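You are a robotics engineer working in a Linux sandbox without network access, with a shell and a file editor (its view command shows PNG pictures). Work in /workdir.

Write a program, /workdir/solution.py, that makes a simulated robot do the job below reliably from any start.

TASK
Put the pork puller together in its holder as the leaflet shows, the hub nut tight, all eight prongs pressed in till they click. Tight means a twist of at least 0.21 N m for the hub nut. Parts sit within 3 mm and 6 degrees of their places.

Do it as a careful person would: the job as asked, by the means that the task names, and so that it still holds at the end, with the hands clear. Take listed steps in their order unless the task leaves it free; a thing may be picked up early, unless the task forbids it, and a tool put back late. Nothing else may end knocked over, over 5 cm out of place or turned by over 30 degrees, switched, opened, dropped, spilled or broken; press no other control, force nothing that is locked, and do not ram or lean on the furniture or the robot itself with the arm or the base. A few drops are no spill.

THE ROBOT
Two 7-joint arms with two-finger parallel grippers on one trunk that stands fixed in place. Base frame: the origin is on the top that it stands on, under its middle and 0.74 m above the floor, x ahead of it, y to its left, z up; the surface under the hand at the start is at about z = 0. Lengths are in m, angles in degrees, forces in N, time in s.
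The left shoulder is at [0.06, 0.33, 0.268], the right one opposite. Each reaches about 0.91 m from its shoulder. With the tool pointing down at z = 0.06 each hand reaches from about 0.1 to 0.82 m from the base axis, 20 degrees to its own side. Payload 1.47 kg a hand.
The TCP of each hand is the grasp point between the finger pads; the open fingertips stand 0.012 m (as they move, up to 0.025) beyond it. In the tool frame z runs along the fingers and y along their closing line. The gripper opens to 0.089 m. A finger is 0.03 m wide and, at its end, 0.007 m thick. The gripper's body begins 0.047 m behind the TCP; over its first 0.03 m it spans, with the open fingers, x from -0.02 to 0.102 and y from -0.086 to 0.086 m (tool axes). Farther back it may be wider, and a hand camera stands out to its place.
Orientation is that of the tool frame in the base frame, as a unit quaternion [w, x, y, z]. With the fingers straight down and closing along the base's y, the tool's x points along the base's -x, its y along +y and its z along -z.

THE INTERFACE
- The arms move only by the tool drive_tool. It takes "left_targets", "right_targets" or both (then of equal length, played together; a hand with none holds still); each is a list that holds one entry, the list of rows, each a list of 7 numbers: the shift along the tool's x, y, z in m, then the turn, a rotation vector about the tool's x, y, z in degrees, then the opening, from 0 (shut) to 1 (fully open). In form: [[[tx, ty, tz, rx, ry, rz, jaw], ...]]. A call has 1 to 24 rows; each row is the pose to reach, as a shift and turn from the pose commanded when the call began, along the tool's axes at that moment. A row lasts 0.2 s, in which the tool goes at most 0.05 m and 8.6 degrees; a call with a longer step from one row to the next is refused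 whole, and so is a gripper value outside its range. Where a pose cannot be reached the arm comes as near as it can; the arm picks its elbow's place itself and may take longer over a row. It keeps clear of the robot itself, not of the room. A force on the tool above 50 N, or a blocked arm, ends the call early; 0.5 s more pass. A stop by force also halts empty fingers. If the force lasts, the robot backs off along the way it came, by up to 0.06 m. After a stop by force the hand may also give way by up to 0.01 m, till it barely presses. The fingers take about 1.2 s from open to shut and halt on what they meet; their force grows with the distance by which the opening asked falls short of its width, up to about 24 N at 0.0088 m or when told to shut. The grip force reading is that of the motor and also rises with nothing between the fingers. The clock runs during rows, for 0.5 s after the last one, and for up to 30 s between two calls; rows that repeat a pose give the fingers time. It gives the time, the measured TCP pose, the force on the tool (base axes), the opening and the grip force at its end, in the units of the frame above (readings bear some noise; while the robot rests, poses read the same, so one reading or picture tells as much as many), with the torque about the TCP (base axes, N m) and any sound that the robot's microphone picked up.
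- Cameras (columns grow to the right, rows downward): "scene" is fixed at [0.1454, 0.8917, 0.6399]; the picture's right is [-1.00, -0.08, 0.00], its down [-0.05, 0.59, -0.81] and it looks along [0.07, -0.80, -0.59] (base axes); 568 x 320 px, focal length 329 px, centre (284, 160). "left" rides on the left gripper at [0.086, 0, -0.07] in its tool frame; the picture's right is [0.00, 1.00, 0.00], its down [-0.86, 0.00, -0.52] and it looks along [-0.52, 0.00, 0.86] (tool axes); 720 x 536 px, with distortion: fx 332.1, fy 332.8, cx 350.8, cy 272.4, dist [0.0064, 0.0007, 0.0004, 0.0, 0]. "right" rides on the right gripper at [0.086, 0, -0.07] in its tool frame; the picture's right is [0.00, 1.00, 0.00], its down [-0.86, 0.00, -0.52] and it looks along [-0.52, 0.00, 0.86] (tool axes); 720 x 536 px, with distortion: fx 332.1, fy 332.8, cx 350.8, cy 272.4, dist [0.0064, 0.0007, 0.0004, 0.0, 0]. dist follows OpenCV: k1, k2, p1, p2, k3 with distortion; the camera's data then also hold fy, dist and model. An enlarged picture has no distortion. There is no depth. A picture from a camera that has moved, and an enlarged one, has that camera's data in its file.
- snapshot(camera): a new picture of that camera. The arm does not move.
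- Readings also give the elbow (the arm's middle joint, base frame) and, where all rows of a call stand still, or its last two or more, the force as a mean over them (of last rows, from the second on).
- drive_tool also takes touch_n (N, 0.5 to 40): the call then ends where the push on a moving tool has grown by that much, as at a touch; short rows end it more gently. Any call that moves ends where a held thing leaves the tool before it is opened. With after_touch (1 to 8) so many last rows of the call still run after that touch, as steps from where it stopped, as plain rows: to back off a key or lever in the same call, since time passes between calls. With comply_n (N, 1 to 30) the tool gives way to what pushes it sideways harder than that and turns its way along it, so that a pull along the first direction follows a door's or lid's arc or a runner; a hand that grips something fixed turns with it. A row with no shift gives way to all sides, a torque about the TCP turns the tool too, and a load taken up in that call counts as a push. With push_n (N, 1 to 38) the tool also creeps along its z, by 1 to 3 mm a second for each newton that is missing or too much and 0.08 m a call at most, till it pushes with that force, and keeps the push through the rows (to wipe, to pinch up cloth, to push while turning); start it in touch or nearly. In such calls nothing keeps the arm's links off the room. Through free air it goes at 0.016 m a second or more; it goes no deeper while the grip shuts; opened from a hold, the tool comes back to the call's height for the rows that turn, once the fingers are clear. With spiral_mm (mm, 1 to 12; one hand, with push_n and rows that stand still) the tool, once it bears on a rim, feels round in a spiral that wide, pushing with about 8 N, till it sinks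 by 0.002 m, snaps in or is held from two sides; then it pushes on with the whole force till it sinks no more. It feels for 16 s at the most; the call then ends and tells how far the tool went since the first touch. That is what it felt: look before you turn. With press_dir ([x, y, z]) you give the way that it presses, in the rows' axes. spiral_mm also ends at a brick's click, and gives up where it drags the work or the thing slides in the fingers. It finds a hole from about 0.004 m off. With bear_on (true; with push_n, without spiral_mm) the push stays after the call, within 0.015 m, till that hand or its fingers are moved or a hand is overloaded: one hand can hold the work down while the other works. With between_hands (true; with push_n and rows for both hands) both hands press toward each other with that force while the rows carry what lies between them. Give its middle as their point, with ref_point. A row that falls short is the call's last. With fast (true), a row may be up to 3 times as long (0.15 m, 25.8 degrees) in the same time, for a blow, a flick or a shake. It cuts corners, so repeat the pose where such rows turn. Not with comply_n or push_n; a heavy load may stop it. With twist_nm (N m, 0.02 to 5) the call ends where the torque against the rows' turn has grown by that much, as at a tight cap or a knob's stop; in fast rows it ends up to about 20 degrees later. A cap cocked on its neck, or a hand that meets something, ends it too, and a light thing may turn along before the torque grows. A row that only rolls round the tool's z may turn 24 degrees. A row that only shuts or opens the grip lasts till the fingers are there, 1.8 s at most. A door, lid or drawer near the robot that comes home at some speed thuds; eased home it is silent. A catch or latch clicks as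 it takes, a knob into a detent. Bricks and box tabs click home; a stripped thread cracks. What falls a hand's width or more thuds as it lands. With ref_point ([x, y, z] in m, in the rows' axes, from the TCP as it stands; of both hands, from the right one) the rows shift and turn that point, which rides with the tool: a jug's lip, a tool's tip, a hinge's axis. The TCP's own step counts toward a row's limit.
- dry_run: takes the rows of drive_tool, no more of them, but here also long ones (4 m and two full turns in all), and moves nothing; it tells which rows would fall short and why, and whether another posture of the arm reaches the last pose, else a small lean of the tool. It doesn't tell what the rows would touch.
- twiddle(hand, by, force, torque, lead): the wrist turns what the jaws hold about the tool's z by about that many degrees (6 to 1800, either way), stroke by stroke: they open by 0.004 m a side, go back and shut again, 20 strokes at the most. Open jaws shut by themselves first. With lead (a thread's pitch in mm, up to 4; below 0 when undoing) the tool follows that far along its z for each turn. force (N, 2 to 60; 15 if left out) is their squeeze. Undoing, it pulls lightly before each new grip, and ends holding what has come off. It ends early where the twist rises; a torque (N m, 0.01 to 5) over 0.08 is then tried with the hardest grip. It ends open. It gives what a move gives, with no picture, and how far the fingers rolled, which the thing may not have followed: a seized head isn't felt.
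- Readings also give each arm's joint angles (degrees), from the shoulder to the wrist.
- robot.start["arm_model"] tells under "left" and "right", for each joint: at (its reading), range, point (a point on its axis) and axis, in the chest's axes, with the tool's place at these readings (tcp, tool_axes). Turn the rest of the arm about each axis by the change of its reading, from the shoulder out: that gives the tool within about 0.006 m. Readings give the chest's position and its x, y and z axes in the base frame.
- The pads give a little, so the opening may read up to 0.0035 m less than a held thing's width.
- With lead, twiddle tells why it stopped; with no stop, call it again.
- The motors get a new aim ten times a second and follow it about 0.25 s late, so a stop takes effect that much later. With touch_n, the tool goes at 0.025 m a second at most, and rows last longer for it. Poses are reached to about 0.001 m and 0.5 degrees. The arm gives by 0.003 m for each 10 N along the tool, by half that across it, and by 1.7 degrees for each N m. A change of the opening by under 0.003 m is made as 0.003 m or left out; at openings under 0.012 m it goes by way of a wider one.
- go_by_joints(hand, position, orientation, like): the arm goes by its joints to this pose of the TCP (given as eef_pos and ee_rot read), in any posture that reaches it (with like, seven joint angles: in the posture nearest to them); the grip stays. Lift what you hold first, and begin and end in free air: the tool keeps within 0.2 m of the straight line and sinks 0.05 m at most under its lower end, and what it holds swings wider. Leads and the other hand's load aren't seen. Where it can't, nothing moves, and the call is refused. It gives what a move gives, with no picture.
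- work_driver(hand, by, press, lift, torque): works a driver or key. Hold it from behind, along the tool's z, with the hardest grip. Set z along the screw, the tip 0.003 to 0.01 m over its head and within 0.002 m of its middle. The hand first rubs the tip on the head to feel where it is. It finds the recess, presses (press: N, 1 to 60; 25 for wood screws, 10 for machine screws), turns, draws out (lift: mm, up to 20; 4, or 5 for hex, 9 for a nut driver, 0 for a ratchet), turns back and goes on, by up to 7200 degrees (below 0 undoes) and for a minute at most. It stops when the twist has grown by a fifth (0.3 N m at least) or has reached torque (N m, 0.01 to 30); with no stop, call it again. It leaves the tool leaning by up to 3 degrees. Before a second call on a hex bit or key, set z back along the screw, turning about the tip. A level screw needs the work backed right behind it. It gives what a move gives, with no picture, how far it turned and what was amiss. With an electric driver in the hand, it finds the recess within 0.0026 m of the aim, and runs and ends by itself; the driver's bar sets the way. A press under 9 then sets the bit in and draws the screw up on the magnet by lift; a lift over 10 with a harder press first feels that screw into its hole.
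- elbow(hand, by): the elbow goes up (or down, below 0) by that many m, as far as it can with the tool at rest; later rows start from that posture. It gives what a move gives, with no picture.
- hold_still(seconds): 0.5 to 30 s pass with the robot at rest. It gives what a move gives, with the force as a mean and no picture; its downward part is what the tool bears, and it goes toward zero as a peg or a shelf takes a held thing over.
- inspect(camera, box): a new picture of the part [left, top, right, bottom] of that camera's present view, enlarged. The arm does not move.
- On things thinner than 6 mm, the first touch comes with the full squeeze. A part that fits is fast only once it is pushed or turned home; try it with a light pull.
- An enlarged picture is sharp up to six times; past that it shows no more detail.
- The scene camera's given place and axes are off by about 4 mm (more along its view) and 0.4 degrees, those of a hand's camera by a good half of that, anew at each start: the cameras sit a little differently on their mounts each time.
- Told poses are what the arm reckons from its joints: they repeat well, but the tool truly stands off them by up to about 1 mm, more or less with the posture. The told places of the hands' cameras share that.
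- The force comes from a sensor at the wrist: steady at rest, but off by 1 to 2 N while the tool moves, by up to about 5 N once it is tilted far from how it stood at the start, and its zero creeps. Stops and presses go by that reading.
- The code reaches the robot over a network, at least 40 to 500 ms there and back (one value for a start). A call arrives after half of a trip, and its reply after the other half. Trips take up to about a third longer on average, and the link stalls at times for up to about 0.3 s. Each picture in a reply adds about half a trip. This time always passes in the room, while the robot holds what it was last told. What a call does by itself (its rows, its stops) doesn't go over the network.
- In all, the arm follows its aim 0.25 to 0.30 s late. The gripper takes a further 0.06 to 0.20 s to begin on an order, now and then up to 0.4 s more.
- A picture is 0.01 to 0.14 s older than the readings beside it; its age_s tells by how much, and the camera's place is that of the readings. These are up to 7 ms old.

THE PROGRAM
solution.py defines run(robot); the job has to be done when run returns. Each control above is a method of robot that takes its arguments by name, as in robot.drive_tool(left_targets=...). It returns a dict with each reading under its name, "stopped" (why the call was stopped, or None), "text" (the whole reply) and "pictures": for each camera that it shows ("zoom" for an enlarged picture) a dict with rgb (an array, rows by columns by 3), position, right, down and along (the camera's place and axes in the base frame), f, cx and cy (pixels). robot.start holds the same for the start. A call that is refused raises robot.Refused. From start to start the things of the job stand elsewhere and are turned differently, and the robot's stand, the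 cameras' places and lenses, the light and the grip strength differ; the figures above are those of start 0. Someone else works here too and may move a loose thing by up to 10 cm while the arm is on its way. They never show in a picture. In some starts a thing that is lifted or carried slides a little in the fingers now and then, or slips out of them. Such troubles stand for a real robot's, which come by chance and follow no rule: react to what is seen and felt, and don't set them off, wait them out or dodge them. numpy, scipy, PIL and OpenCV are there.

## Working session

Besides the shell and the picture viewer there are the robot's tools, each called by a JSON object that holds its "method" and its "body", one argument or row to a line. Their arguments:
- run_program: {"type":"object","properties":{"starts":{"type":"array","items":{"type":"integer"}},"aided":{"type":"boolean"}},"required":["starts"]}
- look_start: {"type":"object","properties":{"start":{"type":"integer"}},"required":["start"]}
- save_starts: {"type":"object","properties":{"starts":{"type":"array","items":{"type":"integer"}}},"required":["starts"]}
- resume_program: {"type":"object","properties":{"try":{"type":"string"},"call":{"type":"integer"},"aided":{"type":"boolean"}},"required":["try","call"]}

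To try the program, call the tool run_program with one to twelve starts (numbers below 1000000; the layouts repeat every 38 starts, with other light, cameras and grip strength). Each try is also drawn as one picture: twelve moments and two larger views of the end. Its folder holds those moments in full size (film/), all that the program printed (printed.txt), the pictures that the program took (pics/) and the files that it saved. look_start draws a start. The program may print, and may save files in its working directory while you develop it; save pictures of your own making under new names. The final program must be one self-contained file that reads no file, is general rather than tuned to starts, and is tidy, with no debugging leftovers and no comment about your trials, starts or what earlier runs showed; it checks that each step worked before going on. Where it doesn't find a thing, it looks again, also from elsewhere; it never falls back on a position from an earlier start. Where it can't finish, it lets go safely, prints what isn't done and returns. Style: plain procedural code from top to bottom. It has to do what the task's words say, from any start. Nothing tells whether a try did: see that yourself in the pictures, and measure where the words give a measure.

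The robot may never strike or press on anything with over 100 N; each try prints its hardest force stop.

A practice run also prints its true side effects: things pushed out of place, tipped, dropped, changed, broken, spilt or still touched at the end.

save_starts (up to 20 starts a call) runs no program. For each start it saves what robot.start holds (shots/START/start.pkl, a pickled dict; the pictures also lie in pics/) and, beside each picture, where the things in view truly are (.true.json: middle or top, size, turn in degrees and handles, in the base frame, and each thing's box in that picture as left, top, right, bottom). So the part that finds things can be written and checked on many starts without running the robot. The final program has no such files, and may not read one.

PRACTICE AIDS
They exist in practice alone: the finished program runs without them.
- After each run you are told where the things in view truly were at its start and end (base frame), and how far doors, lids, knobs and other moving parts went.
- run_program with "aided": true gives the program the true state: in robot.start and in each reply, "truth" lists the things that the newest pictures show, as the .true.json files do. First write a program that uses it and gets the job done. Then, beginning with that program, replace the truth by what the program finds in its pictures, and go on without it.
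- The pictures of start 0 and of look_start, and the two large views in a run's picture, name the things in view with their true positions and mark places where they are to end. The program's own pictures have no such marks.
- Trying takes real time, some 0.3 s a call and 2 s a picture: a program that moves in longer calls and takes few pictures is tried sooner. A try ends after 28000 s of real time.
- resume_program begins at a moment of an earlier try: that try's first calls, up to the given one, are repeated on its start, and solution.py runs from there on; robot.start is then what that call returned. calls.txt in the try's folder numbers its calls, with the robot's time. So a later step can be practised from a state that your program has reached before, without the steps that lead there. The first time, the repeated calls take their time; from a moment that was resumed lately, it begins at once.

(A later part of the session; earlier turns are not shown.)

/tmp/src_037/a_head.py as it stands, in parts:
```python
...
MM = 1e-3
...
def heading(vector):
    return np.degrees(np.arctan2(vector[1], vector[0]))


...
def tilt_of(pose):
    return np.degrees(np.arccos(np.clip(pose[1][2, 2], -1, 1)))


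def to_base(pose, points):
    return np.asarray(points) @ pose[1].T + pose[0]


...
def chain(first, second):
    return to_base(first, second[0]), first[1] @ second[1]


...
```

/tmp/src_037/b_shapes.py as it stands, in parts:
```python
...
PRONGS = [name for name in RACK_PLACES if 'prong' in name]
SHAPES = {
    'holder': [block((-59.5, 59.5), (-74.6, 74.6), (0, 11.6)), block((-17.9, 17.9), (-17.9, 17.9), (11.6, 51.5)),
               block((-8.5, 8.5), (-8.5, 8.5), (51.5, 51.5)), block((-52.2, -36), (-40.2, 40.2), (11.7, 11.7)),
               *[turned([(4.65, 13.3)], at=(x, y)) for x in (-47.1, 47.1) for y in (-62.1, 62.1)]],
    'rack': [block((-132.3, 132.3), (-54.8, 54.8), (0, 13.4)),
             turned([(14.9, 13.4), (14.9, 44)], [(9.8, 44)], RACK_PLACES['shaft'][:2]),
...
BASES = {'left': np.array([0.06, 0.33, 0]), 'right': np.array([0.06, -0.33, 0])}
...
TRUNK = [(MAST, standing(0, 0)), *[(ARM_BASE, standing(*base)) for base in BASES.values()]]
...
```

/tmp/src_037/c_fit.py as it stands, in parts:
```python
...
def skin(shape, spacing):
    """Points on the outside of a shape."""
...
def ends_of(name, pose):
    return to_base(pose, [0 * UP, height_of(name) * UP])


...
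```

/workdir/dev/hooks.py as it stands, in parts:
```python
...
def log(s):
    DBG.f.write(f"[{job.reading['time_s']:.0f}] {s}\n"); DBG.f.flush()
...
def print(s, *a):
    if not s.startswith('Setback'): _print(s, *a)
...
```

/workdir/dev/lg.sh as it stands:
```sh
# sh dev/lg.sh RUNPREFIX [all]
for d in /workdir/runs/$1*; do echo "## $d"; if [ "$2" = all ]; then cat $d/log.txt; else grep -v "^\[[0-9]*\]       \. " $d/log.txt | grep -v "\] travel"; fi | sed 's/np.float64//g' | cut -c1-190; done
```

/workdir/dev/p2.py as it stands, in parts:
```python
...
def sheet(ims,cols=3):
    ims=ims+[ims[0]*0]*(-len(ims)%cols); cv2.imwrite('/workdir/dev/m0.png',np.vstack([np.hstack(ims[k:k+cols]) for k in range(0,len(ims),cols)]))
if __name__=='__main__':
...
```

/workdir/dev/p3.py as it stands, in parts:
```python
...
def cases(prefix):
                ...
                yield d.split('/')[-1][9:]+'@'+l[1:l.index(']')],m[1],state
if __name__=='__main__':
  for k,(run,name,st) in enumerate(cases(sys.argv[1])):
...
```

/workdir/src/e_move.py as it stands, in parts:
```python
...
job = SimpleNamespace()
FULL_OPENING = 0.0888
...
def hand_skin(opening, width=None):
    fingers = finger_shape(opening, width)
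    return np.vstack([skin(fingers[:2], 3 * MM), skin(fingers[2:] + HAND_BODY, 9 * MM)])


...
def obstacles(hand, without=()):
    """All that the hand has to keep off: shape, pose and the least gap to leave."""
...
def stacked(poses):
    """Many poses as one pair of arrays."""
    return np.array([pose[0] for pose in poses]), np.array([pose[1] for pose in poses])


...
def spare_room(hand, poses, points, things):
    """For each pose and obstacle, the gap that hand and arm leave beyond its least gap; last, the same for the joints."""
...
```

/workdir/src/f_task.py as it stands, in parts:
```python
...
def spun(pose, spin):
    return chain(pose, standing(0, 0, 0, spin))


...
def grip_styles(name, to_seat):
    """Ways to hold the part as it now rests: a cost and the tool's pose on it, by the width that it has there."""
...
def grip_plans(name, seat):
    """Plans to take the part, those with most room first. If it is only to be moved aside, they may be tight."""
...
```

```bash
cd /workdir; for s in 186 179; do grep -E 'DROP|plan |aside|SETBACK|OUTCOME|truth (found|gripped|aside)|slide' runs/038_start$s/log.txt | awk '/DROP/{p=1} p' | cut -c1-150; echo; done
```

```text
[648] DROP short prong 1 at row 7 of 16 (319.9 -325.9 233.3 y16.7 t170.5)
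[650] SETBACK the short prong 1 slipped out of the fingers
[687]    truth found short prong 1: mine-true [-0.05  0.09  1.78] yaw 87.5/-91.0 tilt 90.0/90
[687] no plan of 0
[687] plan short prong 1 aside cost 23.2 right w12 o32 lean -88 at 42 tilt 2 no 0 of 104
[707]    truth gripped short prong 1: mine-true [ 1.43 -0.    1.51] yaw 173.6/-91.0 tilt 89.0/90
[712]    slide [-0.28  0.65  0.11] [-0.02 -0.04  0.  ] q0.58
[712] aside short prong 1 to (355.9 -545.7 5.7 y59.4 t90.0) axis [ 0.86 -0.51  0.  ] lift 0.1
[721]    truth aside short prong 1: mine-true [193.   -45.   -37.36] yaw 59.4/-99.0 tilt 90.0/0
[721] no plan of 0
[721] plan short prong 1 aside cost 7.9 right w12 o32 lean -45 at 19 tilt 45 no 0 of 236
[734]    truth gripped short prong 1: mine-true [ 1.66 -0.75  0.06] yaw -12.2/-121.0 tilt 90.3/90
[738]    slide [0.1  0.01 0.21] [-0.11  0.05 -0.  ] q0.46
[738] aside short prong 1 to (460.0 -560.0 0.0 y-135.0 t0.0) axis [0. 0. 1.] lift 0.0
[752]    truth aside short prong 1: mine-true [ 46.  20. -33.] yaw -135.0/-121.0 tilt 0.0/89
[752] plan short prong 1 seat cost 13.1 right w12 o32 lean -0 at 20 tilt 0 no 0 of 586
[767]    truth gripped short prong 1: mine-true [ 0.4  -0.49  0.18] yaw -135.0/-56.0 tilt 0.0/0
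[772]    slide [ 0.2  -0.57 -0.26] [ 0.24 -0.26  0.  ] q0.59
[778]    slide [0.69 1.85 0.39] [-0.06 -0.11  0.  ] q0.54
[790] OUTCOME short prong 1 ok
[790] plan short prong 2 seat cost 27.0 right w12 o32 lean 10 at 23 tilt 10 no 0 of 58
[808]    truth gripped short prong 2: mine-true [ 0.99  0.36 -0.  ] yaw -98.7/-99.0 tilt 0.0/0
[812]    slide [ 0.07  0.45 -0.33] [ 0.01 -0.16 -0.  ] q0.61
[819] DROP short prong 2 at row 17 of 24 (273.2 -224.1 252.2 y112.7 t170.8)
[820] SETBACK the short prong 2 slipped out of the fingers
[859]    truth found short prong 2: mine-true [-0.05  0.32 -0.31] yaw 7.7/-172.0 tilt 90.0/90
[859] no plan of 0
[859] plan short prong 2 aside cost 24.9 right w12 o32 lean 106 at 42 tilt 16 no 0 of 122
[882]    truth gripped short prong 2: mine-true [ 0.99  0.93 -0.36] yaw -3.4/-172.0 tilt 89.7/90
[887]    slide [ 0.15 -0.91 -0.34] [-0.16 -0.16 -0.  ] q0.62
[887] aside short prong 2 to (390.6 -534.1 5.7 y157.7 t90.0) axis [-0.38 -0.93  0.  ] lift 0.0
[902]    truth aside short prong 2: mine-true [200.     2.   -37.31] yaw 157.7/-99.0 tilt 90.0/0
[902] no plan of 0
[902] plan short prong 2 aside cost 7.8 right w12 o32 lean -45 at 19 tilt 45 no 0 of 438
[919]    truth gripped short prong 2: mine-true [-0.22 -1.73 -0.06] yaw 162.7/-22.0 tilt 90.1/90
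[924]    slide [ 0.06 -0.91  0.29] [ 0.11 -0.1  -0.  ] q0.59
[924] aside short prong 2 to (460.0 -560.0 0.0 y-135.0 t0.0) axis [0. 0. 1.] lift 0.0
[936]    truth aside short prong 2: mine-true [ 94.  39. -31.] yaw -135.0/-23.0 tilt 0.0/90
[936] plan short prong 2 seat cost 14.3 right w12 o32 lean -0 at 20 tilt 0 no 0 of 586
[951]    truth gripped short prong 2: mine-true [ 1.24 -0.99  0.15] yaw -135.0/-170.0 tilt 0.0/0
[955]    slide [ 0.16 -0.52 -0.65] [ 0.26 -0.46 -0.  ] q0.49
[962]    slide [ 0.13  0.1  -0.07] [ 0.08 -0.11  0.  ] q0.54
[978] OUTCOME short prong 2 ok
[978] plan short prong 3 seat cost 21.9 right w12 o32 lean -0 at 20 tilt 0 no 0 of 78
[1003]    truth gripped short prong 3: mine-true [0.93 0.32 0.  ] yaw -98.7/-99.0 tilt 0.0/0
[1008]    slide [ 0.12  0.37 -0.34] [ 0.07 -0.21  0.  ] q0.61
[1012] DROP short prong 3 at row 11 of 20 (285.8 -334.2 205.0 y27.3 t179.8)
[1014] SETBACK the short prong 3 slipped out of the fingers
[1047]    truth found short prong 3: mine-true [-0.31  0.02 -0.33] yaw 174.2/-6.0 tilt 90.0/90
[1047] no plan of 0
[1047] plan short prong 3 aside cost 27.8 right w12 o32 lean 106 at 28 tilt 16 no 0 of 92
[1073]    truth gripped short prong 3: mine-true [ 0.61  0.81 -0.44] yaw -154.3/-6.0 tilt 89.5/90
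[1078]    slide [ 0.14 -1.07 -0.34] [-0.09 -0.24 -0.  ] q0.42
[1078] aside short prong 3 to (390.0 -533.8 6.2 y-20.9 t90.0) axis [-0.36 -0.93  0.  ] lift 0.5
[1094]    truth aside short prong 3: mine-true [207.    49.   -37.33] yaw -20.9/-99.0 tilt 90.0/0
[1094] no plan of 0
[1094] plan short prong 3 aside cost 7.6 right w12 o32 lean -45 at 19 tilt 45 no 0 of 450
[1110]    truth gripped short prong 3: mine-true [0.98 0.45 0.09] yaw -11.1/159.0 tilt 89.8/90
[1114]    slide [-0.22 -0.81  2.75] [-0.06 -0.33  0.  ] q0.57
[1114] aside short prong 3 to (460.0 -560.0 0.0 y-135.0 t0.0) axis [0. 0. 1.] lift 0.0
[1126]    truth aside short prong 3: mine-true [ 93.  40. -32.] yaw -135.0/158.0 tilt 0.0/89
[1126] plan short prong 3 seat cost 12.8 right w12 o32 lean -0 at 20 tilt 0 no 0 of 586
[1145]    truth gripped short prong 3: mine-true [ 0.51 -0.77  0.17] yaw -135.0/-97.0 tilt 0.0/0
[1150]    slide [ 0.23 -0.46 -0.04] [ 0.14 -0.31  0.  ] q0.62
[1156]    slide [0.48 1.34 0.31] [-0.01 -0.08  0.  ] q0.53
[1171] OUTCOME short prong 3 ok

[506] DROP short prong 1 at row 4 of 16 (243.8 -30.9 249.4 y92.1 t179.9)
[507] SETBACK the short prong 1 slipped out of the fingers
[538]    truth found short prong 1: mine-true [0.11 0.29 1.83] yaw -116.9/151.0 tilt 90.0/90
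[538] no plan of 0
[538] plan short prong 1 aside cost 31.9 right w12 o19 lean -74 at 1 tilt 16 no 0 of 256
[562]    truth gripped short prong 1: mine-true [1.53 2.11 1.67] yaw -118.7/151.0 tilt 89.3/90
[566]    slide [ 0.15 -0.1   0.06] [-0.05  0.06 -0.  ] q0.62
[566] aside short prong 1 to (395.5 -106.5 6.4 y61.1 t90.0) axis [ 0.88 -0.48  0.  ] lift 0.8
[577]    truth aside short prong 1: mine-true [174.   -77.   -84.36] yaw 61.1/140.0 tilt 90.0/90
[577] no plan of 0
[577] plan short prong 1 aside cost 9.4 right w12 o32 lean -45 at 19 tilt 45 no 0 of 774
[591]    truth gripped short prong 1: mine-true [ 2.69 -0.82  0.22] yaw 54.3/-119.0 tilt 90.0/90
[596]    slide [ 0.69 -0.79 -0.06] [-0.09  0.14 -0.  ] q0.55
[596] aside short prong 1 to (460.0 -40.0 0.0 y-75.0 t0.0) axis [0. 0. 1.] lift 0.0
[608]    truth aside short prong 1: mine-true [  8. 101. -33.] yaw -75.0/-120.0 tilt 0.0/90
[615] plan short prong 1 seat cost 13.9 left w12 o32 lean -0 at 20 tilt 0 no 0 of 1394
[635]    truth gripped short prong 1: mine-true [0.48 0.32 0.27] yaw -75.0/-39.0 tilt 0.0/0
[639]    slide [ 0.26  0.25 -0.06] [ 0.01 -0.24  0.  ] q0.65
[645]    slide [-0.26 -0.06 -0.45] [ 0.08 -0.02  0.  ] q0.52
[659] OUTCOME short prong 1 ok
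[659] plan short prong 2 seat cost 25.2 left w12 o32 lean -0 at 20 tilt 0 no 0 of 125
[682]    truth gripped short prong 2: mine-true [-0.4   0.49 -0.  ] yaw -114.7/-115.0 tilt 0.0/0
[686]    slide [ 0.14 -0.43  0.04] [-0.02 -0.06  0.  ] q0.57
[690] DROP short prong 2 at row 9 of 17 (261.2 77.4 249.5 y-38.5 t179.6)
[692] SETBACK the short prong 2 slipped out of the fingers
[722]    truth found short prong 2: mine-true [-0.81  0.84  0.48] yaw -126.8/140.0 tilt 89.9/90
[722] no plan of 0
[738] plan short prong 2 aside cost 7.6 right w12 o32 lean -45 at 19 tilt 45 no 0 of 674
[755]    truth gripped short prong 2: mine-true [2.75 3.16 0.51] yaw 48.0/140.0 tilt 90.1/90
[760]    slide [-0.08 -0.53  0.11] [-0.12 -0.02  0.  ] q0.57
[760] aside short prong 2 to (460.0 -40.0 0.0 y-75.0 t0.0) axis [0. 0. 1.] lift 0.0
[773]    truth aside short prong 2: mine-true [ 77. -63. -32.] yaw -75.0/140.0 tilt 0.0/90
[780] plan short prong 2 seat cost 13.5 left w12 o32 lean -0 at 20 tilt 0 no 0 of 1342
[804]    truth gripped short prong 2: mine-true [-0.64  0.18  0.24] yaw -75.0/-177.0 tilt 0.0/0
[808]    slide [ 0.13  0.25 -0.01] [-0.09 -0.22  0.  ] q0.60
[813]    slide [ 0.43 -0.65  0.32] [-0.11  0.03 -0.  ] q0.61
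[829] OUTCOME short prong 2 ok
[835] plan short prong 3 seat cost 32.1 right w12 o32 lean 20 at 25 tilt 20 no 0 of 32
[852]    truth gripped short prong 3: mine-true [0.48 0.98 0.  ] yaw -115.0/-115.0 tilt 0.0/0
[857]    slide [-0.13  0.68  0.32] [-0.15  0.01  0.  ] q0.60
[861] DROP short prong 3 at row 10 of 12 (243.5 127.7 227.1 y60.5 t160.0)
[862] SETBACK the short prong 3 slipped out of the fingers
[893]    truth found short prong 3: mine-true [-0.34  0.69 -0.3 ] yaw -152.1/-152.0 tilt 90.0/90
[893] no plan of 0
[893] plan short prong 3 aside cost 22.6 right w12 o32 lean -88 at 28 tilt 2 no 0 of 556
[922]    truth gripped short prong 3: mine-true [-0.16 -0.21 -0.27] yaw -160.0/-152.0 tilt 90.2/90
[926]    slide [ 0.17  1.07 -0.07] [ 0.03 -0.05 -0.  ] q0.48
[926] aside short prong 3 to (395.3 -133.1 6.1 y117.9 t90.0) axis [0.88 0.47 0.  ] lift 0.4
[936]    truth aside short prong 3: mine-true [ 256.  -117.   -72.3] yaw 117.9/-153.0 tilt 90.0/90
[936] no plan of 0
[936] plan short prong 3 aside cost 7.3 right w12 o32 lean -45 at 19 tilt 45 no 0 of 694
[952]    truth gripped short prong 3: mine-true [2.74 1.18 0.11] yaw 113.5/118.0 tilt 90.2/90
[956]    slide [ 0.02 -0.46  0.09] [ 0.06  0.22 -0.  ] q0.61
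[956] aside short prong 3 to (460.0 -40.0 0.0 y-75.0 t0.0) axis [0. 0. 1.] lift 0.0
[971]    truth aside short prong 3: mine-true [  5.  60. -31.] yaw -75.0/119.0 tilt 0.0/90
[971] plan short prong 3 seat cost 14.5 right w12 o32 lean -0 at 20 tilt 0 no 0 of 1394
[989]    truth gripped short prong 3: mine-true [0.68 1.12 0.4 ] yaw -75.0/140.0 tilt 0.0/0
[993]    slide [-0.02 -0.1  -0.63] [-0.29 -0.17 -0.  ] q0.57
[997]    slide [ 0.26 -0.19  0.46] [-0.11  0.42  0.  ] q0.57
[1021] OUTCOME short prong 3 ok
```

```bash
cd /workdir; sed -i "/log_truth('aside', hand, name)/d" src/f_task.py; cat dev/p2.py; cat > dev/p4.py <<'EOF'
exec(open('/workdir/dev/p3.py').read().split("if __name__")[0])
HARD='158@1259 158@1591 158@1878 161@1031 161@1832 166@1341 166@1595 172@1238 172@830 179@1090 179@1948 179@879 186@1213 187@1019 158@1176 187@1358'.split()
def top(name,extra=()):
    im=np.full((400,400,3),255,np.uint8); mid=ends_of(name,job.poses[name]).mean(0)
    px=lambda P:np.int32(np.c_[200-(P[:,1]-mid[1])*900,200-(P[:,0]-mid[0])*900])
    things=[(n,SHAPES[n],p) for n,p in job.poses.items()]+[('b',s,p) for s,p in TRUNK]+list(extra)
    for n,shape,pose in things:
        for solid in shape:
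            P=to_base(pose,skin([solid],0.006)); col=(0,0,255) if n==name else (0,160,0) if n=='hand' else (90,90,90)
            cv2.polylines(im,[cv2.convexHull(px(P))],True,col,2 if n==name else 1)
    return im
if __name__=='__main__':
    ims=[]
    for run,name,st in cases('037'):
        if run in HARD:
            vars(job).update(st); im=top(name); cv2.putText(im,run+' '+name,(5,15),0,0.5,(0,0,0)); ims.append(im)
    while len(ims)%4: ims.append(ims[0]*0)
    cv2.imwrite('/workdir/dev/m0.png',np.vstack([np.hstack(ims[i:i+4]) for i in range(0,len(ims),4)]))
EOF
python3 dev/p4.py
```

```text
exec(open('/tmp/p1.py').read().split("if __name__")[0])
def topview(name,title,extra=None,S=2.6,R=95):
    c=ends_of(name,job.poses[name]).mean(0); im=np.full((int(2*R*S),)*2+(3,),255,np.uint8)
    def px(p): return np.int32(np.c_[R-(p[:,1]-c[1])/MM,R-(p[:,0]-c[0])/MM]*S)
    for n,pose in [*job.poses.items(),*[(None,t) for t in TRUNK]]:
        shape=SHAPES[n] if n else pose[0]; pose=pose if n else pose[1]
        for s in shape:
            cv2.polylines(im,[cv2.convexHull(px(to_base(pose,skin([s],2*MM if n not in(None,'leaflet') else 0.01))))],True,(0,0,255) if n==name else (0,140,255) if n=='guard' else (200,0,0) if n in PRONGS else (90,90,90),1,cv2.LINE_AA)
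    for shape,pose in extra or ():
        for s in shape: cv2.polylines(im,[cv2.convexHull(px(to_base(pose,skin([s],0.1))))],True,(0,160,0),1,cv2.LINE_AA)
    cv2.putText(im,title,(5,15),0,0.5,(0,0,0)); return im
def sheet(ims,cols=3):
    ims=ims+[ims[0]*0]*(-len(ims)%cols); cv2.imwrite('/workdir/dev/m0.png',np.vstack([np.hstack(ims[k:k+cols]) for k in range(0,len(ims),cols)]))
if __name__=='__main__':
  ims=[]
  for run,name,st in cases('033'):
    tag=run[9:]+name[0]+name[-1]
    if tag in ('39l3','42s1','42l4','45s4','48s2','55l3'): vars(job).update(st); ims.append(topview(name,tag))
  sheet(ims)
```

View /workdir/dev/m0.png

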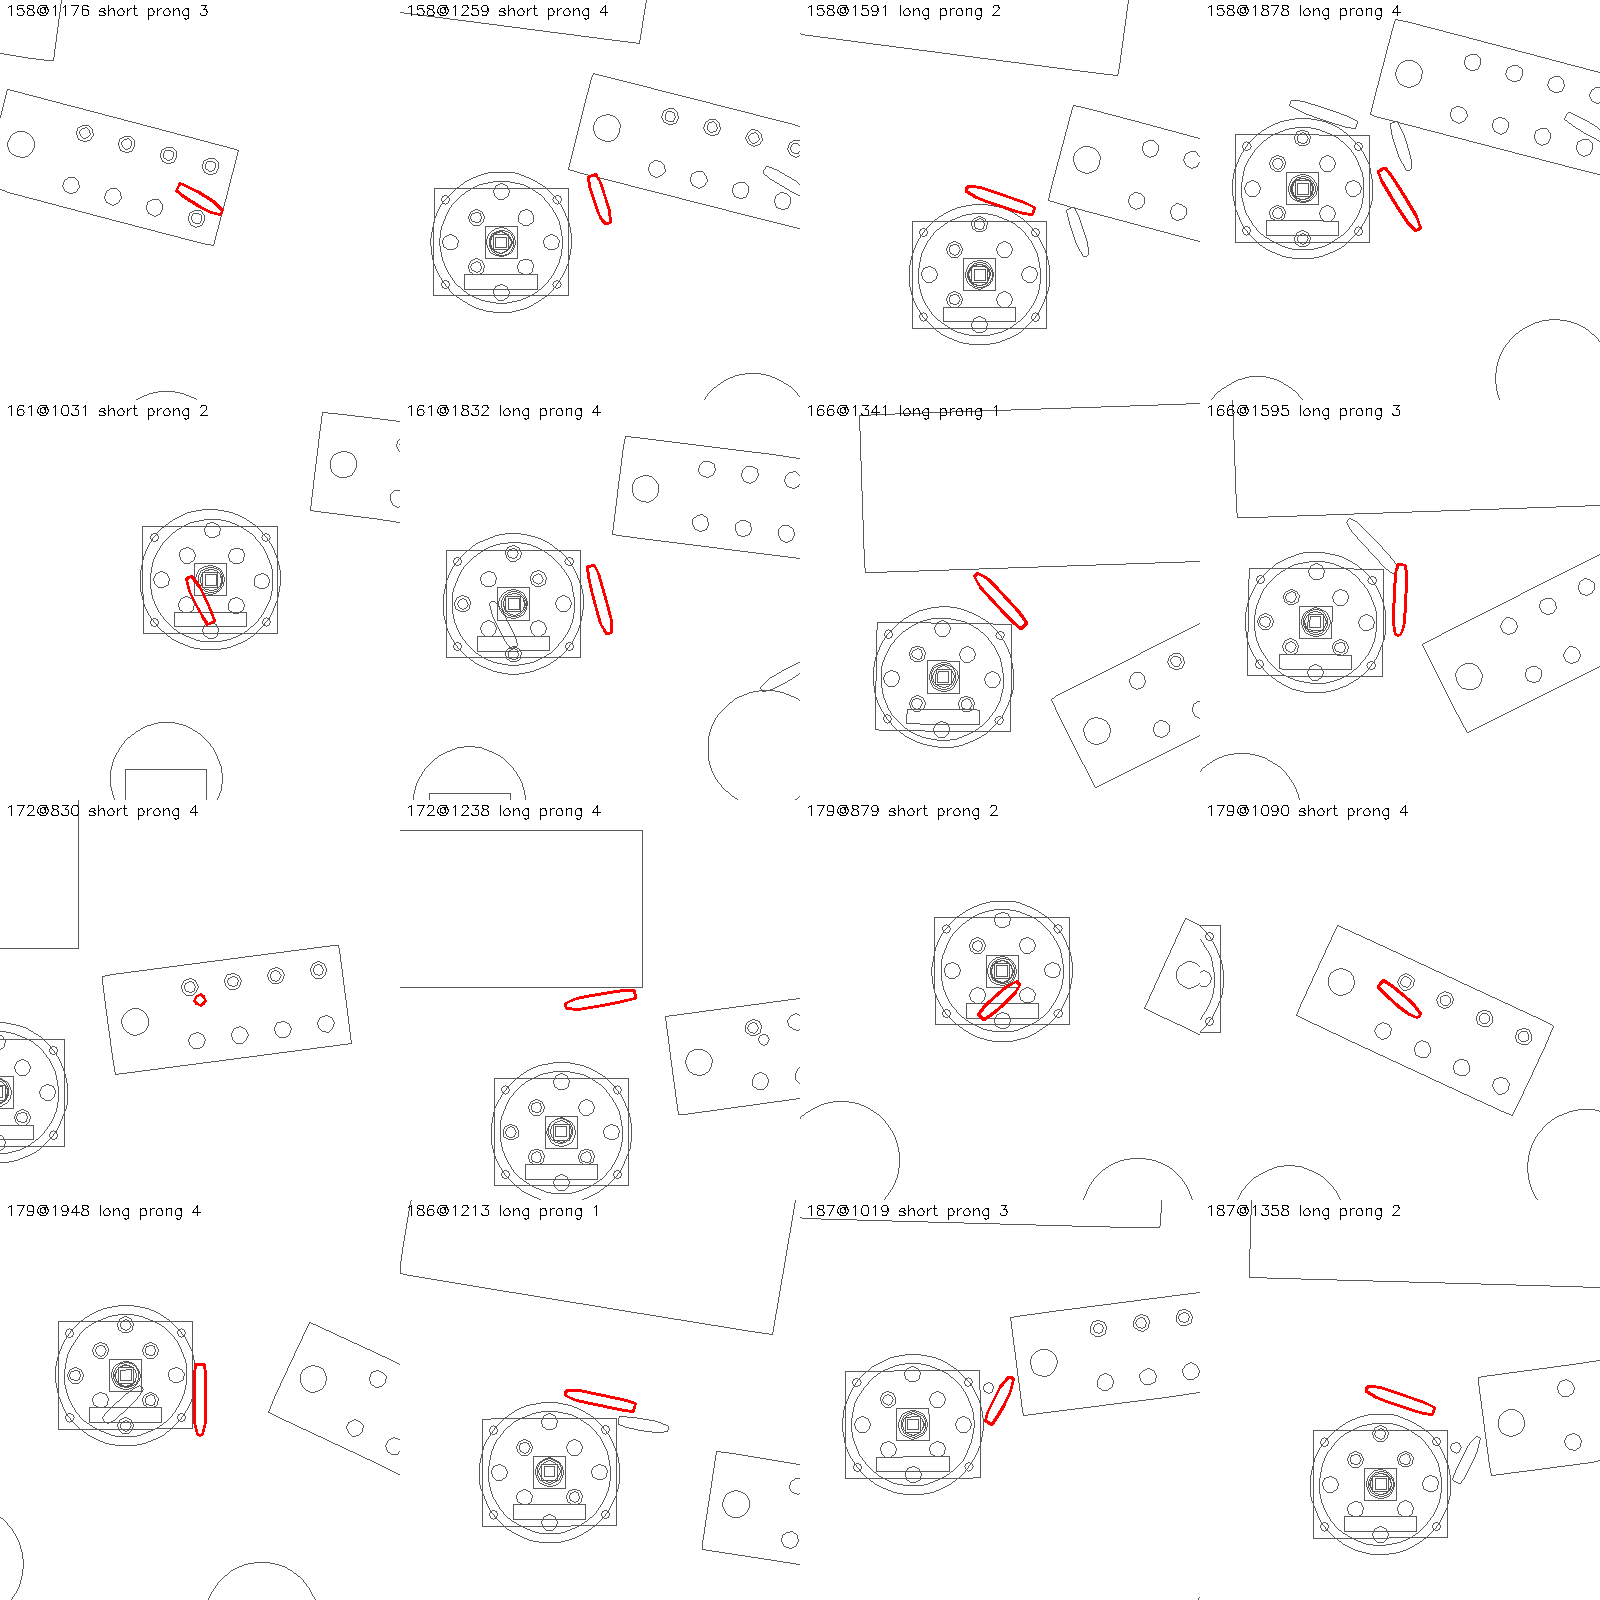

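```bash
cd /workdir; cat > dev/p5.py <<'EOF'
exec(open('/workdir/dev/p4.py').read().split("if __name__")[0])
def clean(st,name):
    "drop other strays"
    st['poses']={n:p for n,p in st['poses'].items() if n==name or n not in PRONGS or n in st['racked'] or n in st['placed']}
    return st
if __name__=='__main__':
  for run,name,st in cases('037'):
    if run not in HARD: continue
    vars(job).update(clean(st,name)); here=job.poses[name]
    print(run,name,len(grip_plans(name,None)))
    spins=np.arange(0,360,15)+round(heading(here[1][2]))
    for hand,(width,grips) in product(BASES,grip_styles(name,False).items()):
        tools=[chain(spun(here,s),t) for (_,t),s in product(grips,spins)]
        tools=stacked([t for t in tools if t[1][2,2]<-0.05])
        things=obstacles(hand,[name]); names=['table','wall','base','mast','other']+[n for n in job.poses if n!=name]+['joints']
        room=spare_room(hand,tools,hand_skin(min(width+0.007,FULL_OPENING),width),things)
        bad=np.minimum(room+0.0005,0).sum(1); k=bad.argmax()
        print('   ',hand,f'w{width/MM:.0f} tilt {180-tilt_of((0,tools[1][k])):.0f} n_ok {(room.min(1)>-0.0013).sum()}',{n:round(r/MM,1) for n,r in zip(names,room[k]) if r<0.002})
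EOF
python3 dev/p5.py 2>&1 | sed 's/np.float64//g' | cut -c1-170
```

```text
Traceback (most recent call last):
  File "/workdir/dev/p5.py", line 1, in <module>
    exec(open('/workdir/dev/p4.py').read().split("if __name__")[0])
    ~~~~^^^^^^^^^^^^^^^^^^^^^^^^^^^^^^^^^^^^^^^^^^^^^^^^^^^^^^^^^^^
  File "<string>", line 1
    exec(open('/workdir/dev/p3.py').read().split("
                                                 ^
SyntaxError: unterminated string literal (detected at line 1)
```

```bash
cd /workdir; sed -i 's/split("if __name__")\[0\]/rsplit("\\nif __name__",1)[0]/' dev/p4.py dev/p5.py; python3 dev/p5.py 2>&1 | sed 's/np.float64//g' | cut -c1-170
```

```text
158@1176 short prong 3 6
    left w12 tilt 15 n_ok 0 {'rack': (-2.0), 'long prong 3': (-0.3)}
    left w56 tilt 15 n_ok 1 {'rack': (0.0), 'long prong 3': (-0.7)}
    right w12 tilt 15 n_ok 0 {'rack': (-2.0), 'long prong 3': (-0.3), 'joints': (0.3)}
    right w56 tilt 15 n_ok 5 {'rack': (0.0), 'long prong 3': (-0.7), 'joints': (0.4)}
158@1259 short prong 4 0
    left w12 tilt 45 n_ok 0 {'guard': (-2.0)}
    left w56 tilt 15 n_ok 0 {'table': (0.1), 'rack': (-2.0)}
    right w12 tilt 45 n_ok 0 {'rack': (0.5), 'guard': (-2.0)}
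    right w56 tilt 15 n_ok 0 {'table': (0.1), 'rack': (-2.0)}
158@1591 long prong 2 0
    left w12 tilt 45 n_ok 0 {'table': (-2.0)}
    left w78 tilt 30 n_ok 0 {'table': (0.9), 'holder': (-2.0)}
    right w12 tilt 45 n_ok 0 {'table': (-2.0)}
    right w78 tilt 30 n_ok 0 {'table': (0.9), 'holder': (-2.0)}
158@1878 long prong 4 0
    left w12 tilt 2 n_ok 0 {'guard': (-2.0), 'disc': (0.6)}
    left w78 tilt 30 n_ok 0 {'table': (1.0), 'holder': (-2.0)}
    right w12 tilt 41 n_ok 0 {'table': (-2.0), 'guard': (0.6)}
    right w78 tilt 30 n_ok 0 {'table': (1.0), 'holder': (-2.0)}
161@1031 short prong 2 0
    left w12 tilt 31 n_ok 0 {'disc': (-2.0), 'nut': (2.0)}
    left w56 tilt 30 n_ok 0 {'disc': (-2.0), 'nut': (1.4)}
    right w12 tilt 31 n_ok 0 {'disc': (-2.0), 'nut': (2.0), 'joints': (-0.3)}
    right w56 tilt 45 n_ok 0 {'disc': (-2.0)}
161@1832 long prong 4 0
    left w12 tilt 52 n_ok 0 {'table': (-2.0)}
    left w78 tilt 30 n_ok 0 {'table': (0.9), 'holder': (-2.0)}
    right w12 tilt 52 n_ok 0 {'table': (-2.0)}
    right w78 tilt 60 n_ok 0 {'table': (-2.0), 'holder': (0.4)}
166@1341 long prong 1 0
    left w12 tilt 34 n_ok 0 {'table': (-2.0), 'holder': (0.8), 'leaflet': (1.5)}
    left w78 tilt 30 n_ok 0 {'table': (0.9), 'holder': (-0.5), 'leaflet': (-4.0)}
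    right w12 tilt 34 n_ok 0 {'table': (-2.0), 'holder': (0.8), 'leaflet': (1.5)}
    right w78 tilt 30 n_ok 0 {'table': (0.9), 'holder': (-0.5), 'leaflet': (-4.0)}
166@1595 long prong 3 6
    left w12 tilt 15 n_ok 0 {'table': (-2.0), 'holder': (0.7), 'guard': (0.1)}
    left w78 tilt 30 n_ok 1 {'table': (0.9), 'holder': (-0.8)}
    right w12 tilt 30 n_ok 2 {'holder': (0.7)}
    right w78 tilt 30 n_ok 1 {'table': (0.9), 'holder': (-0.8), 'joints': (1.9)}
172@830 short prong 4 0
    left w12 tilt 10 n_ok 0 {'long prong 1': (-2.0)}
    right w12 tilt 0 n_ok 0 {'long prong 1': (-2.0), 'long prong 2': (-0.3)}
172@1238 long prong 4 0
    left w12 tilt 41 n_ok 0 {'table': (-2.0), 'leaflet': (-0.3)}
    left w78 tilt 0 n_ok 1 {'leaflet': (-1.1), 'guard': (-0.6)}
    right w12 tilt 41 n_ok 0 {'table': (-2.0), 'leaflet': (-0.3), 'joints': (-0.5)}
    right w78 tilt 0 n_ok 0 {'leaflet': (-1.1), 'guard': (-0.6), 'joints': (-1.6)}
179@879 short prong 2 0
    left w12 tilt 41 n_ok 0 {'disc': (-2.0), 'joints': (1.7)}
    left w56 tilt 15 n_ok 0 {'disc': (-2.0), 'nut': (-0.3)}
    right w12 tilt 29 n_ok 0 {'disc': (-2.0)}
    right w56 tilt 15 n_ok 0 {'disc': (-2.0), 'nut': (-0.3)}
179@1090 short prong 4 0
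    left w12 tilt 43 n_ok 0 {'rack': (0.6), 'long prong 1': (-2.0)}
    left w56 tilt 45 n_ok 0 {'rack': (-1.8), 'joints': (0.2)}
    right w12 tilt 51 n_ok 0 {'rack': (-2.0)}
    right w56 tilt 45 n_ok 0 {'rack': (-1.8)}
179@1948 long prong 4 0
    left w12 tilt 45 n_ok 0 {'table': (-2.0), 'holder': (-2.0), 'rack': (-0.2)}
    left w78 tilt 15 n_ok 0 {'table': (-2.0), 'holder': (0.5), 'rack': (0.2), 'disc': (-0.8)}
    right w12 tilt 45 n_ok 0 {'table': (-0.1), 'holder': (-2.0), 'guard': (-2.0), 'disc': (-0.2)}
    right w78 tilt 15 n_ok 0 {'table': (-2.0), 'holder': (0.5), 'rack': (0.2), 'disc': (-0.8), 'joints': (1.0)}
186@1213 long prong 1 0
    left w12 tilt 1 n_ok 0 {'table': (-1.3), 'guard': (-2.0), 'disc': (-0.3)}
    left w78 tilt 15 n_ok 0 {'table': (-1.3), 'guard': (-0.9), 'disc': (-1.3)}
    right w12 tilt 46 n_ok 0 {'table': (-1.4), 'holder': (1.0)}
    right w78 tilt 15 n_ok 0 {'table': (-1.3), 'guard': (-0.9), 'disc': (-1.3)}
187@1019 short prong 3 5
    left w12 tilt 30 n_ok 1 {'holder': (-1.0), 'rack': (1.1), 'guard': (-0.4)}
    left w56 tilt 45 n_ok 0 {'table': (0.5), 'other': (1.6), 'holder': (-2.0), 'rack': (-2.0), 'joints': (0.5)}
    right w12 tilt 45 n_ok 4 {'holder': (0.9), 'rack': (-0.5), 'long prong 1': (-0.8), 'joints': (0.3)}
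    right w56 tilt 0 n_ok 0 {'holder': (-1.0), 'rack': (-2.0), 'guard': (-2.0), 'disc': (-2.0)}
187@1358 long prong 2 8
    left w12 tilt 52 n_ok 0 {'table': (-2.0)}
    left w78 tilt 30 n_ok 1 {'table': (0.9), 'holder': (-0.4)}
    right w12 tilt 52 n_ok 0 {'table': (-2.0)}
    right w78 tilt 45 n_ok 3 {'table': (0.5), 'joints': (1.6)}
```

```bash
cd /workdir; cat > dev/real.py <<'EOF'
import glob,re,sys
n=0
for f in sorted(glob.glob('runs/*/log.txt')):
    L=open(f).read().split('\n'); 
    if any('DROP' in l for l in L): continue
    n+=1
    for i,l in enumerate(L):
        if 'SETBACK' in l and ('slipped' in l or 'slid through' in l):
            g=max([k for k in range(i) if 'gripped' in L[k] or '===' in L[k]] or [0])
            mv=[re.sub(r' err.* o(\S+) J.*',r' o\1',re.sub(r' y\S+ t\S+\)',')',x)).replace('      . ','') for x in L[g:i] if ' . ' in x]
            print(f[5:-8],l.split('SETBACK')[1][5:19],len(mv),'|',' '.join(mv[-2:]),'| first',mv[0] if mv else '')
print(n)
EOF
python3 dev/real.py | cut -c1-210
```

```text
024_start36 shaft slipped  2 | [117] r n2 (172.6 -429.4 182.2) o7.7 [120] r n11 (272.1 -247.9 205.3) o0.0 | first [117] r n2 (172.6 -429.4 182.2) o7.7
030_start108 sleeve slipped 2 | [229] l n1 (442.1 374.9 67.7) o24.0 [232] l n13 (384.3 245.7 189.7) o0.0 | first [229] l n1 (442.1 374.9 67.7) o24.0
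030_start109 shaft slipped  2 | [131] r n2 (216.7 -239.0 182.9) o12.0 [134] r n9 (271.9 -47.9 204.4) o0.0 | first [131] r n2 (216.7 -239.0 182.9) o12.0
030_start83 disc slipped o 2 | [217] l n1 (280.4 433.4 65.7) o28.2 [220] l n20 (296.4 412.9 188.8) o0.0 | first [217] l n1 (280.4 433.4 65.7) o28.2
032_start108 nut slipped ou 2 | [316] l n1 (438.7 490.0 58.6) o27.2 [320] l n15 (398.7 276.8 174.7) o0.0 | first [316] l n1 (438.7 490.0 58.6) o27.2
032_start108 short prong 4  2 | [724] r n1 (101.4 -154.7 94.6) o12.4 [730] r n23 (204.2 27.6 234.5) o0.0 | first [724] r n1 (101.4 -154.7 94.6) o12.4
032_start29 short prong 1  2 | [571] r n1 (360.0 -99.3 89.9) o12.3 [577] r n23 (356.2 26.8 230.2) o0.0 | first [571] r n1 (360.0 -99.3 89.9) o12.3
032_start29 long prong 3 s 2 | [942] r n1 (396.3 -206.1 100.3) o12.3 [948] r n23 (364.5 -29.8 279.3) o0.0 | first [942] r n1 (396.3 -206.1 100.3) o12.3
032_start36 shaft slipped  2 | [171] r n2 (171.7 -428.8 181.3) o12.0 [176] r n11 (272.1 -250.6 204.7) o0.0 | first [171] r n2 (171.7 -428.8 181.3) o12.0
032_start36 shaft slipped  2 | [234] r n2 (307.5 -303.1 87.9) o11.5 [239] r n17 (300.7 -283.5 147.8) o0.0 | first [234] r n2 (307.5 -303.1 87.9) o11.5
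032_start83 long prong 4 s 2 | [753] r n1 (363.8 -320.9 100.1) o12.5 [755] r n10 (350.7 -227.5 155.2) o0.0 | first [753] r n1 (363.8 -320.9 100.1) o12.5
74
```

```bash
cd /workdir; cat > dev/real.py <<'EOF'
import glob,re,sys
n=0
for f in sorted(glob.glob(f'runs/{sys.argv[1]}*/log.txt')):
    L=open(f).read().split('\n'); 
    n+=1
    for i,l in enumerate(L):
        if 'SETBACK' in l and ('slipped' in l or 'slid through' in l):
            g=max([k for k in range(i) if 'gripped' in L[k]] or [0])
            if any('DROP' in x for x in L[g:i]): continue
            pl=[x for x in L[:g] if ' plan ' in x][-1:]
            mv=[re.sub(r' err.* o(\S+) J.*',r' o\1',re.sub(r' y\S+ t\S+\)',')',x)).replace('      . ','') for x in L[g:i] if ' . ' in x]
            print(f[5:-8],l.split('SETBACK')[1][5:19],re.sub(r'.*lean','lean',pl[0])[:22] if pl else '',L[g][:6],'|',' '.join(re.sub(r'\.\d','',x) for x in mv[-4:]))
print(n)
EOF
python3 dev/real.py 03[3-8] | cut -c1-220
```

```text
033_start59 long prong 3 s [1616] plan long prong [1635] | [1652] l n4 (214 275 221) o12 [1653] l n4 (214 275 221) o12 [1654] l n4 (214 275 221) o12 [1655] l n4 (214 275 221) o12
037_start153 short prong 4  lean 106 at 2 tilt 34  [1029] | [1031] l n1 (363 110 170) o12 [1033] l n2 (386 113 204) o0 [1037] l n2 (363 110 170) o32 [1040] l n2 (397 115 220) o32
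037_start153 short prong 4  lean 120 at 15 tilt 29 [1156] | [1158] l n1 (382 103 43) o0 [1160] l n1 (382 103 43) o32 [1163] l n2 (395 76 96) o32
037_start155 short prong 2  lean -72 at 41 tilt 18 [935]  | [956] l n1 (244 203 200) o10 [957] l n1 (243 204 200) o10 [958] l n1 (243 204 200) o10 [960] l n1 (244 203 188) o10
037_start158 sleeve slipped lean -0 at 14 tilt 0 n [223]  | [225] r n2 (428 -44 78) o23 [227] r n1 (428 -44 107) o23 [230] r n8 (323 -42 222) o0
037_start158 short prong 2  lean -88 at 28 tilt 2  [885]  | [886] l n1 (280 208 40) o12 [889] l n2 (279 205 100) o12 [892] l n9 (292 220 90) o0
037_start158 short prong 3  lean 88 at 42 tilt 2 n [1066] | [1067] r n1 (284 -220 40) o12 [1071] r n2 (283 -219 100) o12 [1078] r n24 (338 -428 158) o12 [1080] r n13 (314 -508 157) o0
037_start158 short prong 3  lean -72 at 41 tilt 18 [1134] | [1135] r n1 (341 -447 42) o11 [1138] r n2 (334 -464 100) o11 [1143] r n24 (358 -386 204) o0
037_start158 long prong 1 s lean 60 at 58 tilt 28  [1365] | [1367] r n1 (429 -249 67) o12 [1370] r n2 (456 -258 119) o12 [1374] r n24 (432 -188 173) o0
037_start161 short prong 2  lean -72 at 41 tilt 18 [964]  | [976] r n24 (303 -71 240) o10 [979] r n7 (173 -35 226) o11 [983] r n3 (171 -35 208) o10 [984] r n1 (172 -35 192) o10
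037_start161 short prong 4  lean -72 at 41 tilt 18 [1300] | [1304] r n2 (493 -559 100) o11 [1311] r n24 (252 -102 224) o11 [1315] r n1 (252 -103 200) o11 [1316] r n1 (253 -102 187) o11
037_start166 short prong 4  lean -72 at 41 tilt 18 [1100] | [1117] r n1 (307 200 202) o10 [1118] r n1 (307 200 201) o10 [1119] r n1 (308 201 201) o10 [1120] r n1 (307 201 189) o0
037_start179 short prong 2  lean -72 at 41 tilt 18 [716]  | [717] l n1 (435 -57 44) o12 [720] l n2 (429 -75 100) o12 [726] l n20 (294 148 258) o0
037_start179 short prong 2  lean -72 at 41 tilt 18 [822]  | [827] l n2 (434 -75 100) o12 [833] l n19 (242 204 228) o12 [838] l n1 (242 202 203) o12 [840] l n1 (243 203 197) o11
037_start182 short prong 2  lean -72 at 41 tilt 18 [789]  | [807] r n1 (221 -32 200) o10 [808] r n1 (221 -33 200) o10 [809] r n1 (221 -33 200) o10 [810] r n1 (221 -33 184) o0
037_start182 short prong 3  lean -74 at -6 tilt 16 [952]  | [953] r n1 (118 -176 43) o8 [956] r n2 (125 -161 101) o8 [963] r n24 (183 -516 82) o8 [966] r n2 (183 -516 51) o0
037_start182 short prong 4  lean -72 at 41 tilt 18 [1259] | [1261] r n1 (455 -450 43) o0 [1263] r n1 (455 -450 43) o18 [1266] r n2 (454 -469 100) o18
037_start182 short prong 4  lean -72 at 41 tilt 18 [1317] | [1318] r n1 (455 -448 43) o11 [1321] r n2 (455 -467 100) o11 [1328] r n24 (310 -105 235) o0
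037_start182 long prong 2 s lean -72 at 39 tilt 18 [1672] | [1750] l n1 (272 30 199) o12 [1751] l n1 (272 30 183) o12 [1777] l n2 (270 27 223) o12 [1781] l n19 (304 211 114) o0
037_start182 long prong 2 s lean 60 at 38 tilt 30  [1845] | [1845] r n1 (306 212 34) o0 [1848] r n1 (306 212 43) o32 [1851] r n2 (319 185 95) o32
037_start182 long prong 2 s lean 60 at 38 tilt 30  [1925] | [1926] r n1 (310 222 43) o0 [1929] r n1 (310 222 43) o32 [1932] r n2 (321 194 95) o32
037_start187 long prong 3 s lean -72 at 59 tilt 18 [1742] | [1754] l n24 (232 80 279) o12 [1755] l n2 (218 75 243) o12 [1758] l n1 (222 74 218) o12 [1760] l n1 (223 74 205) o11
38
```

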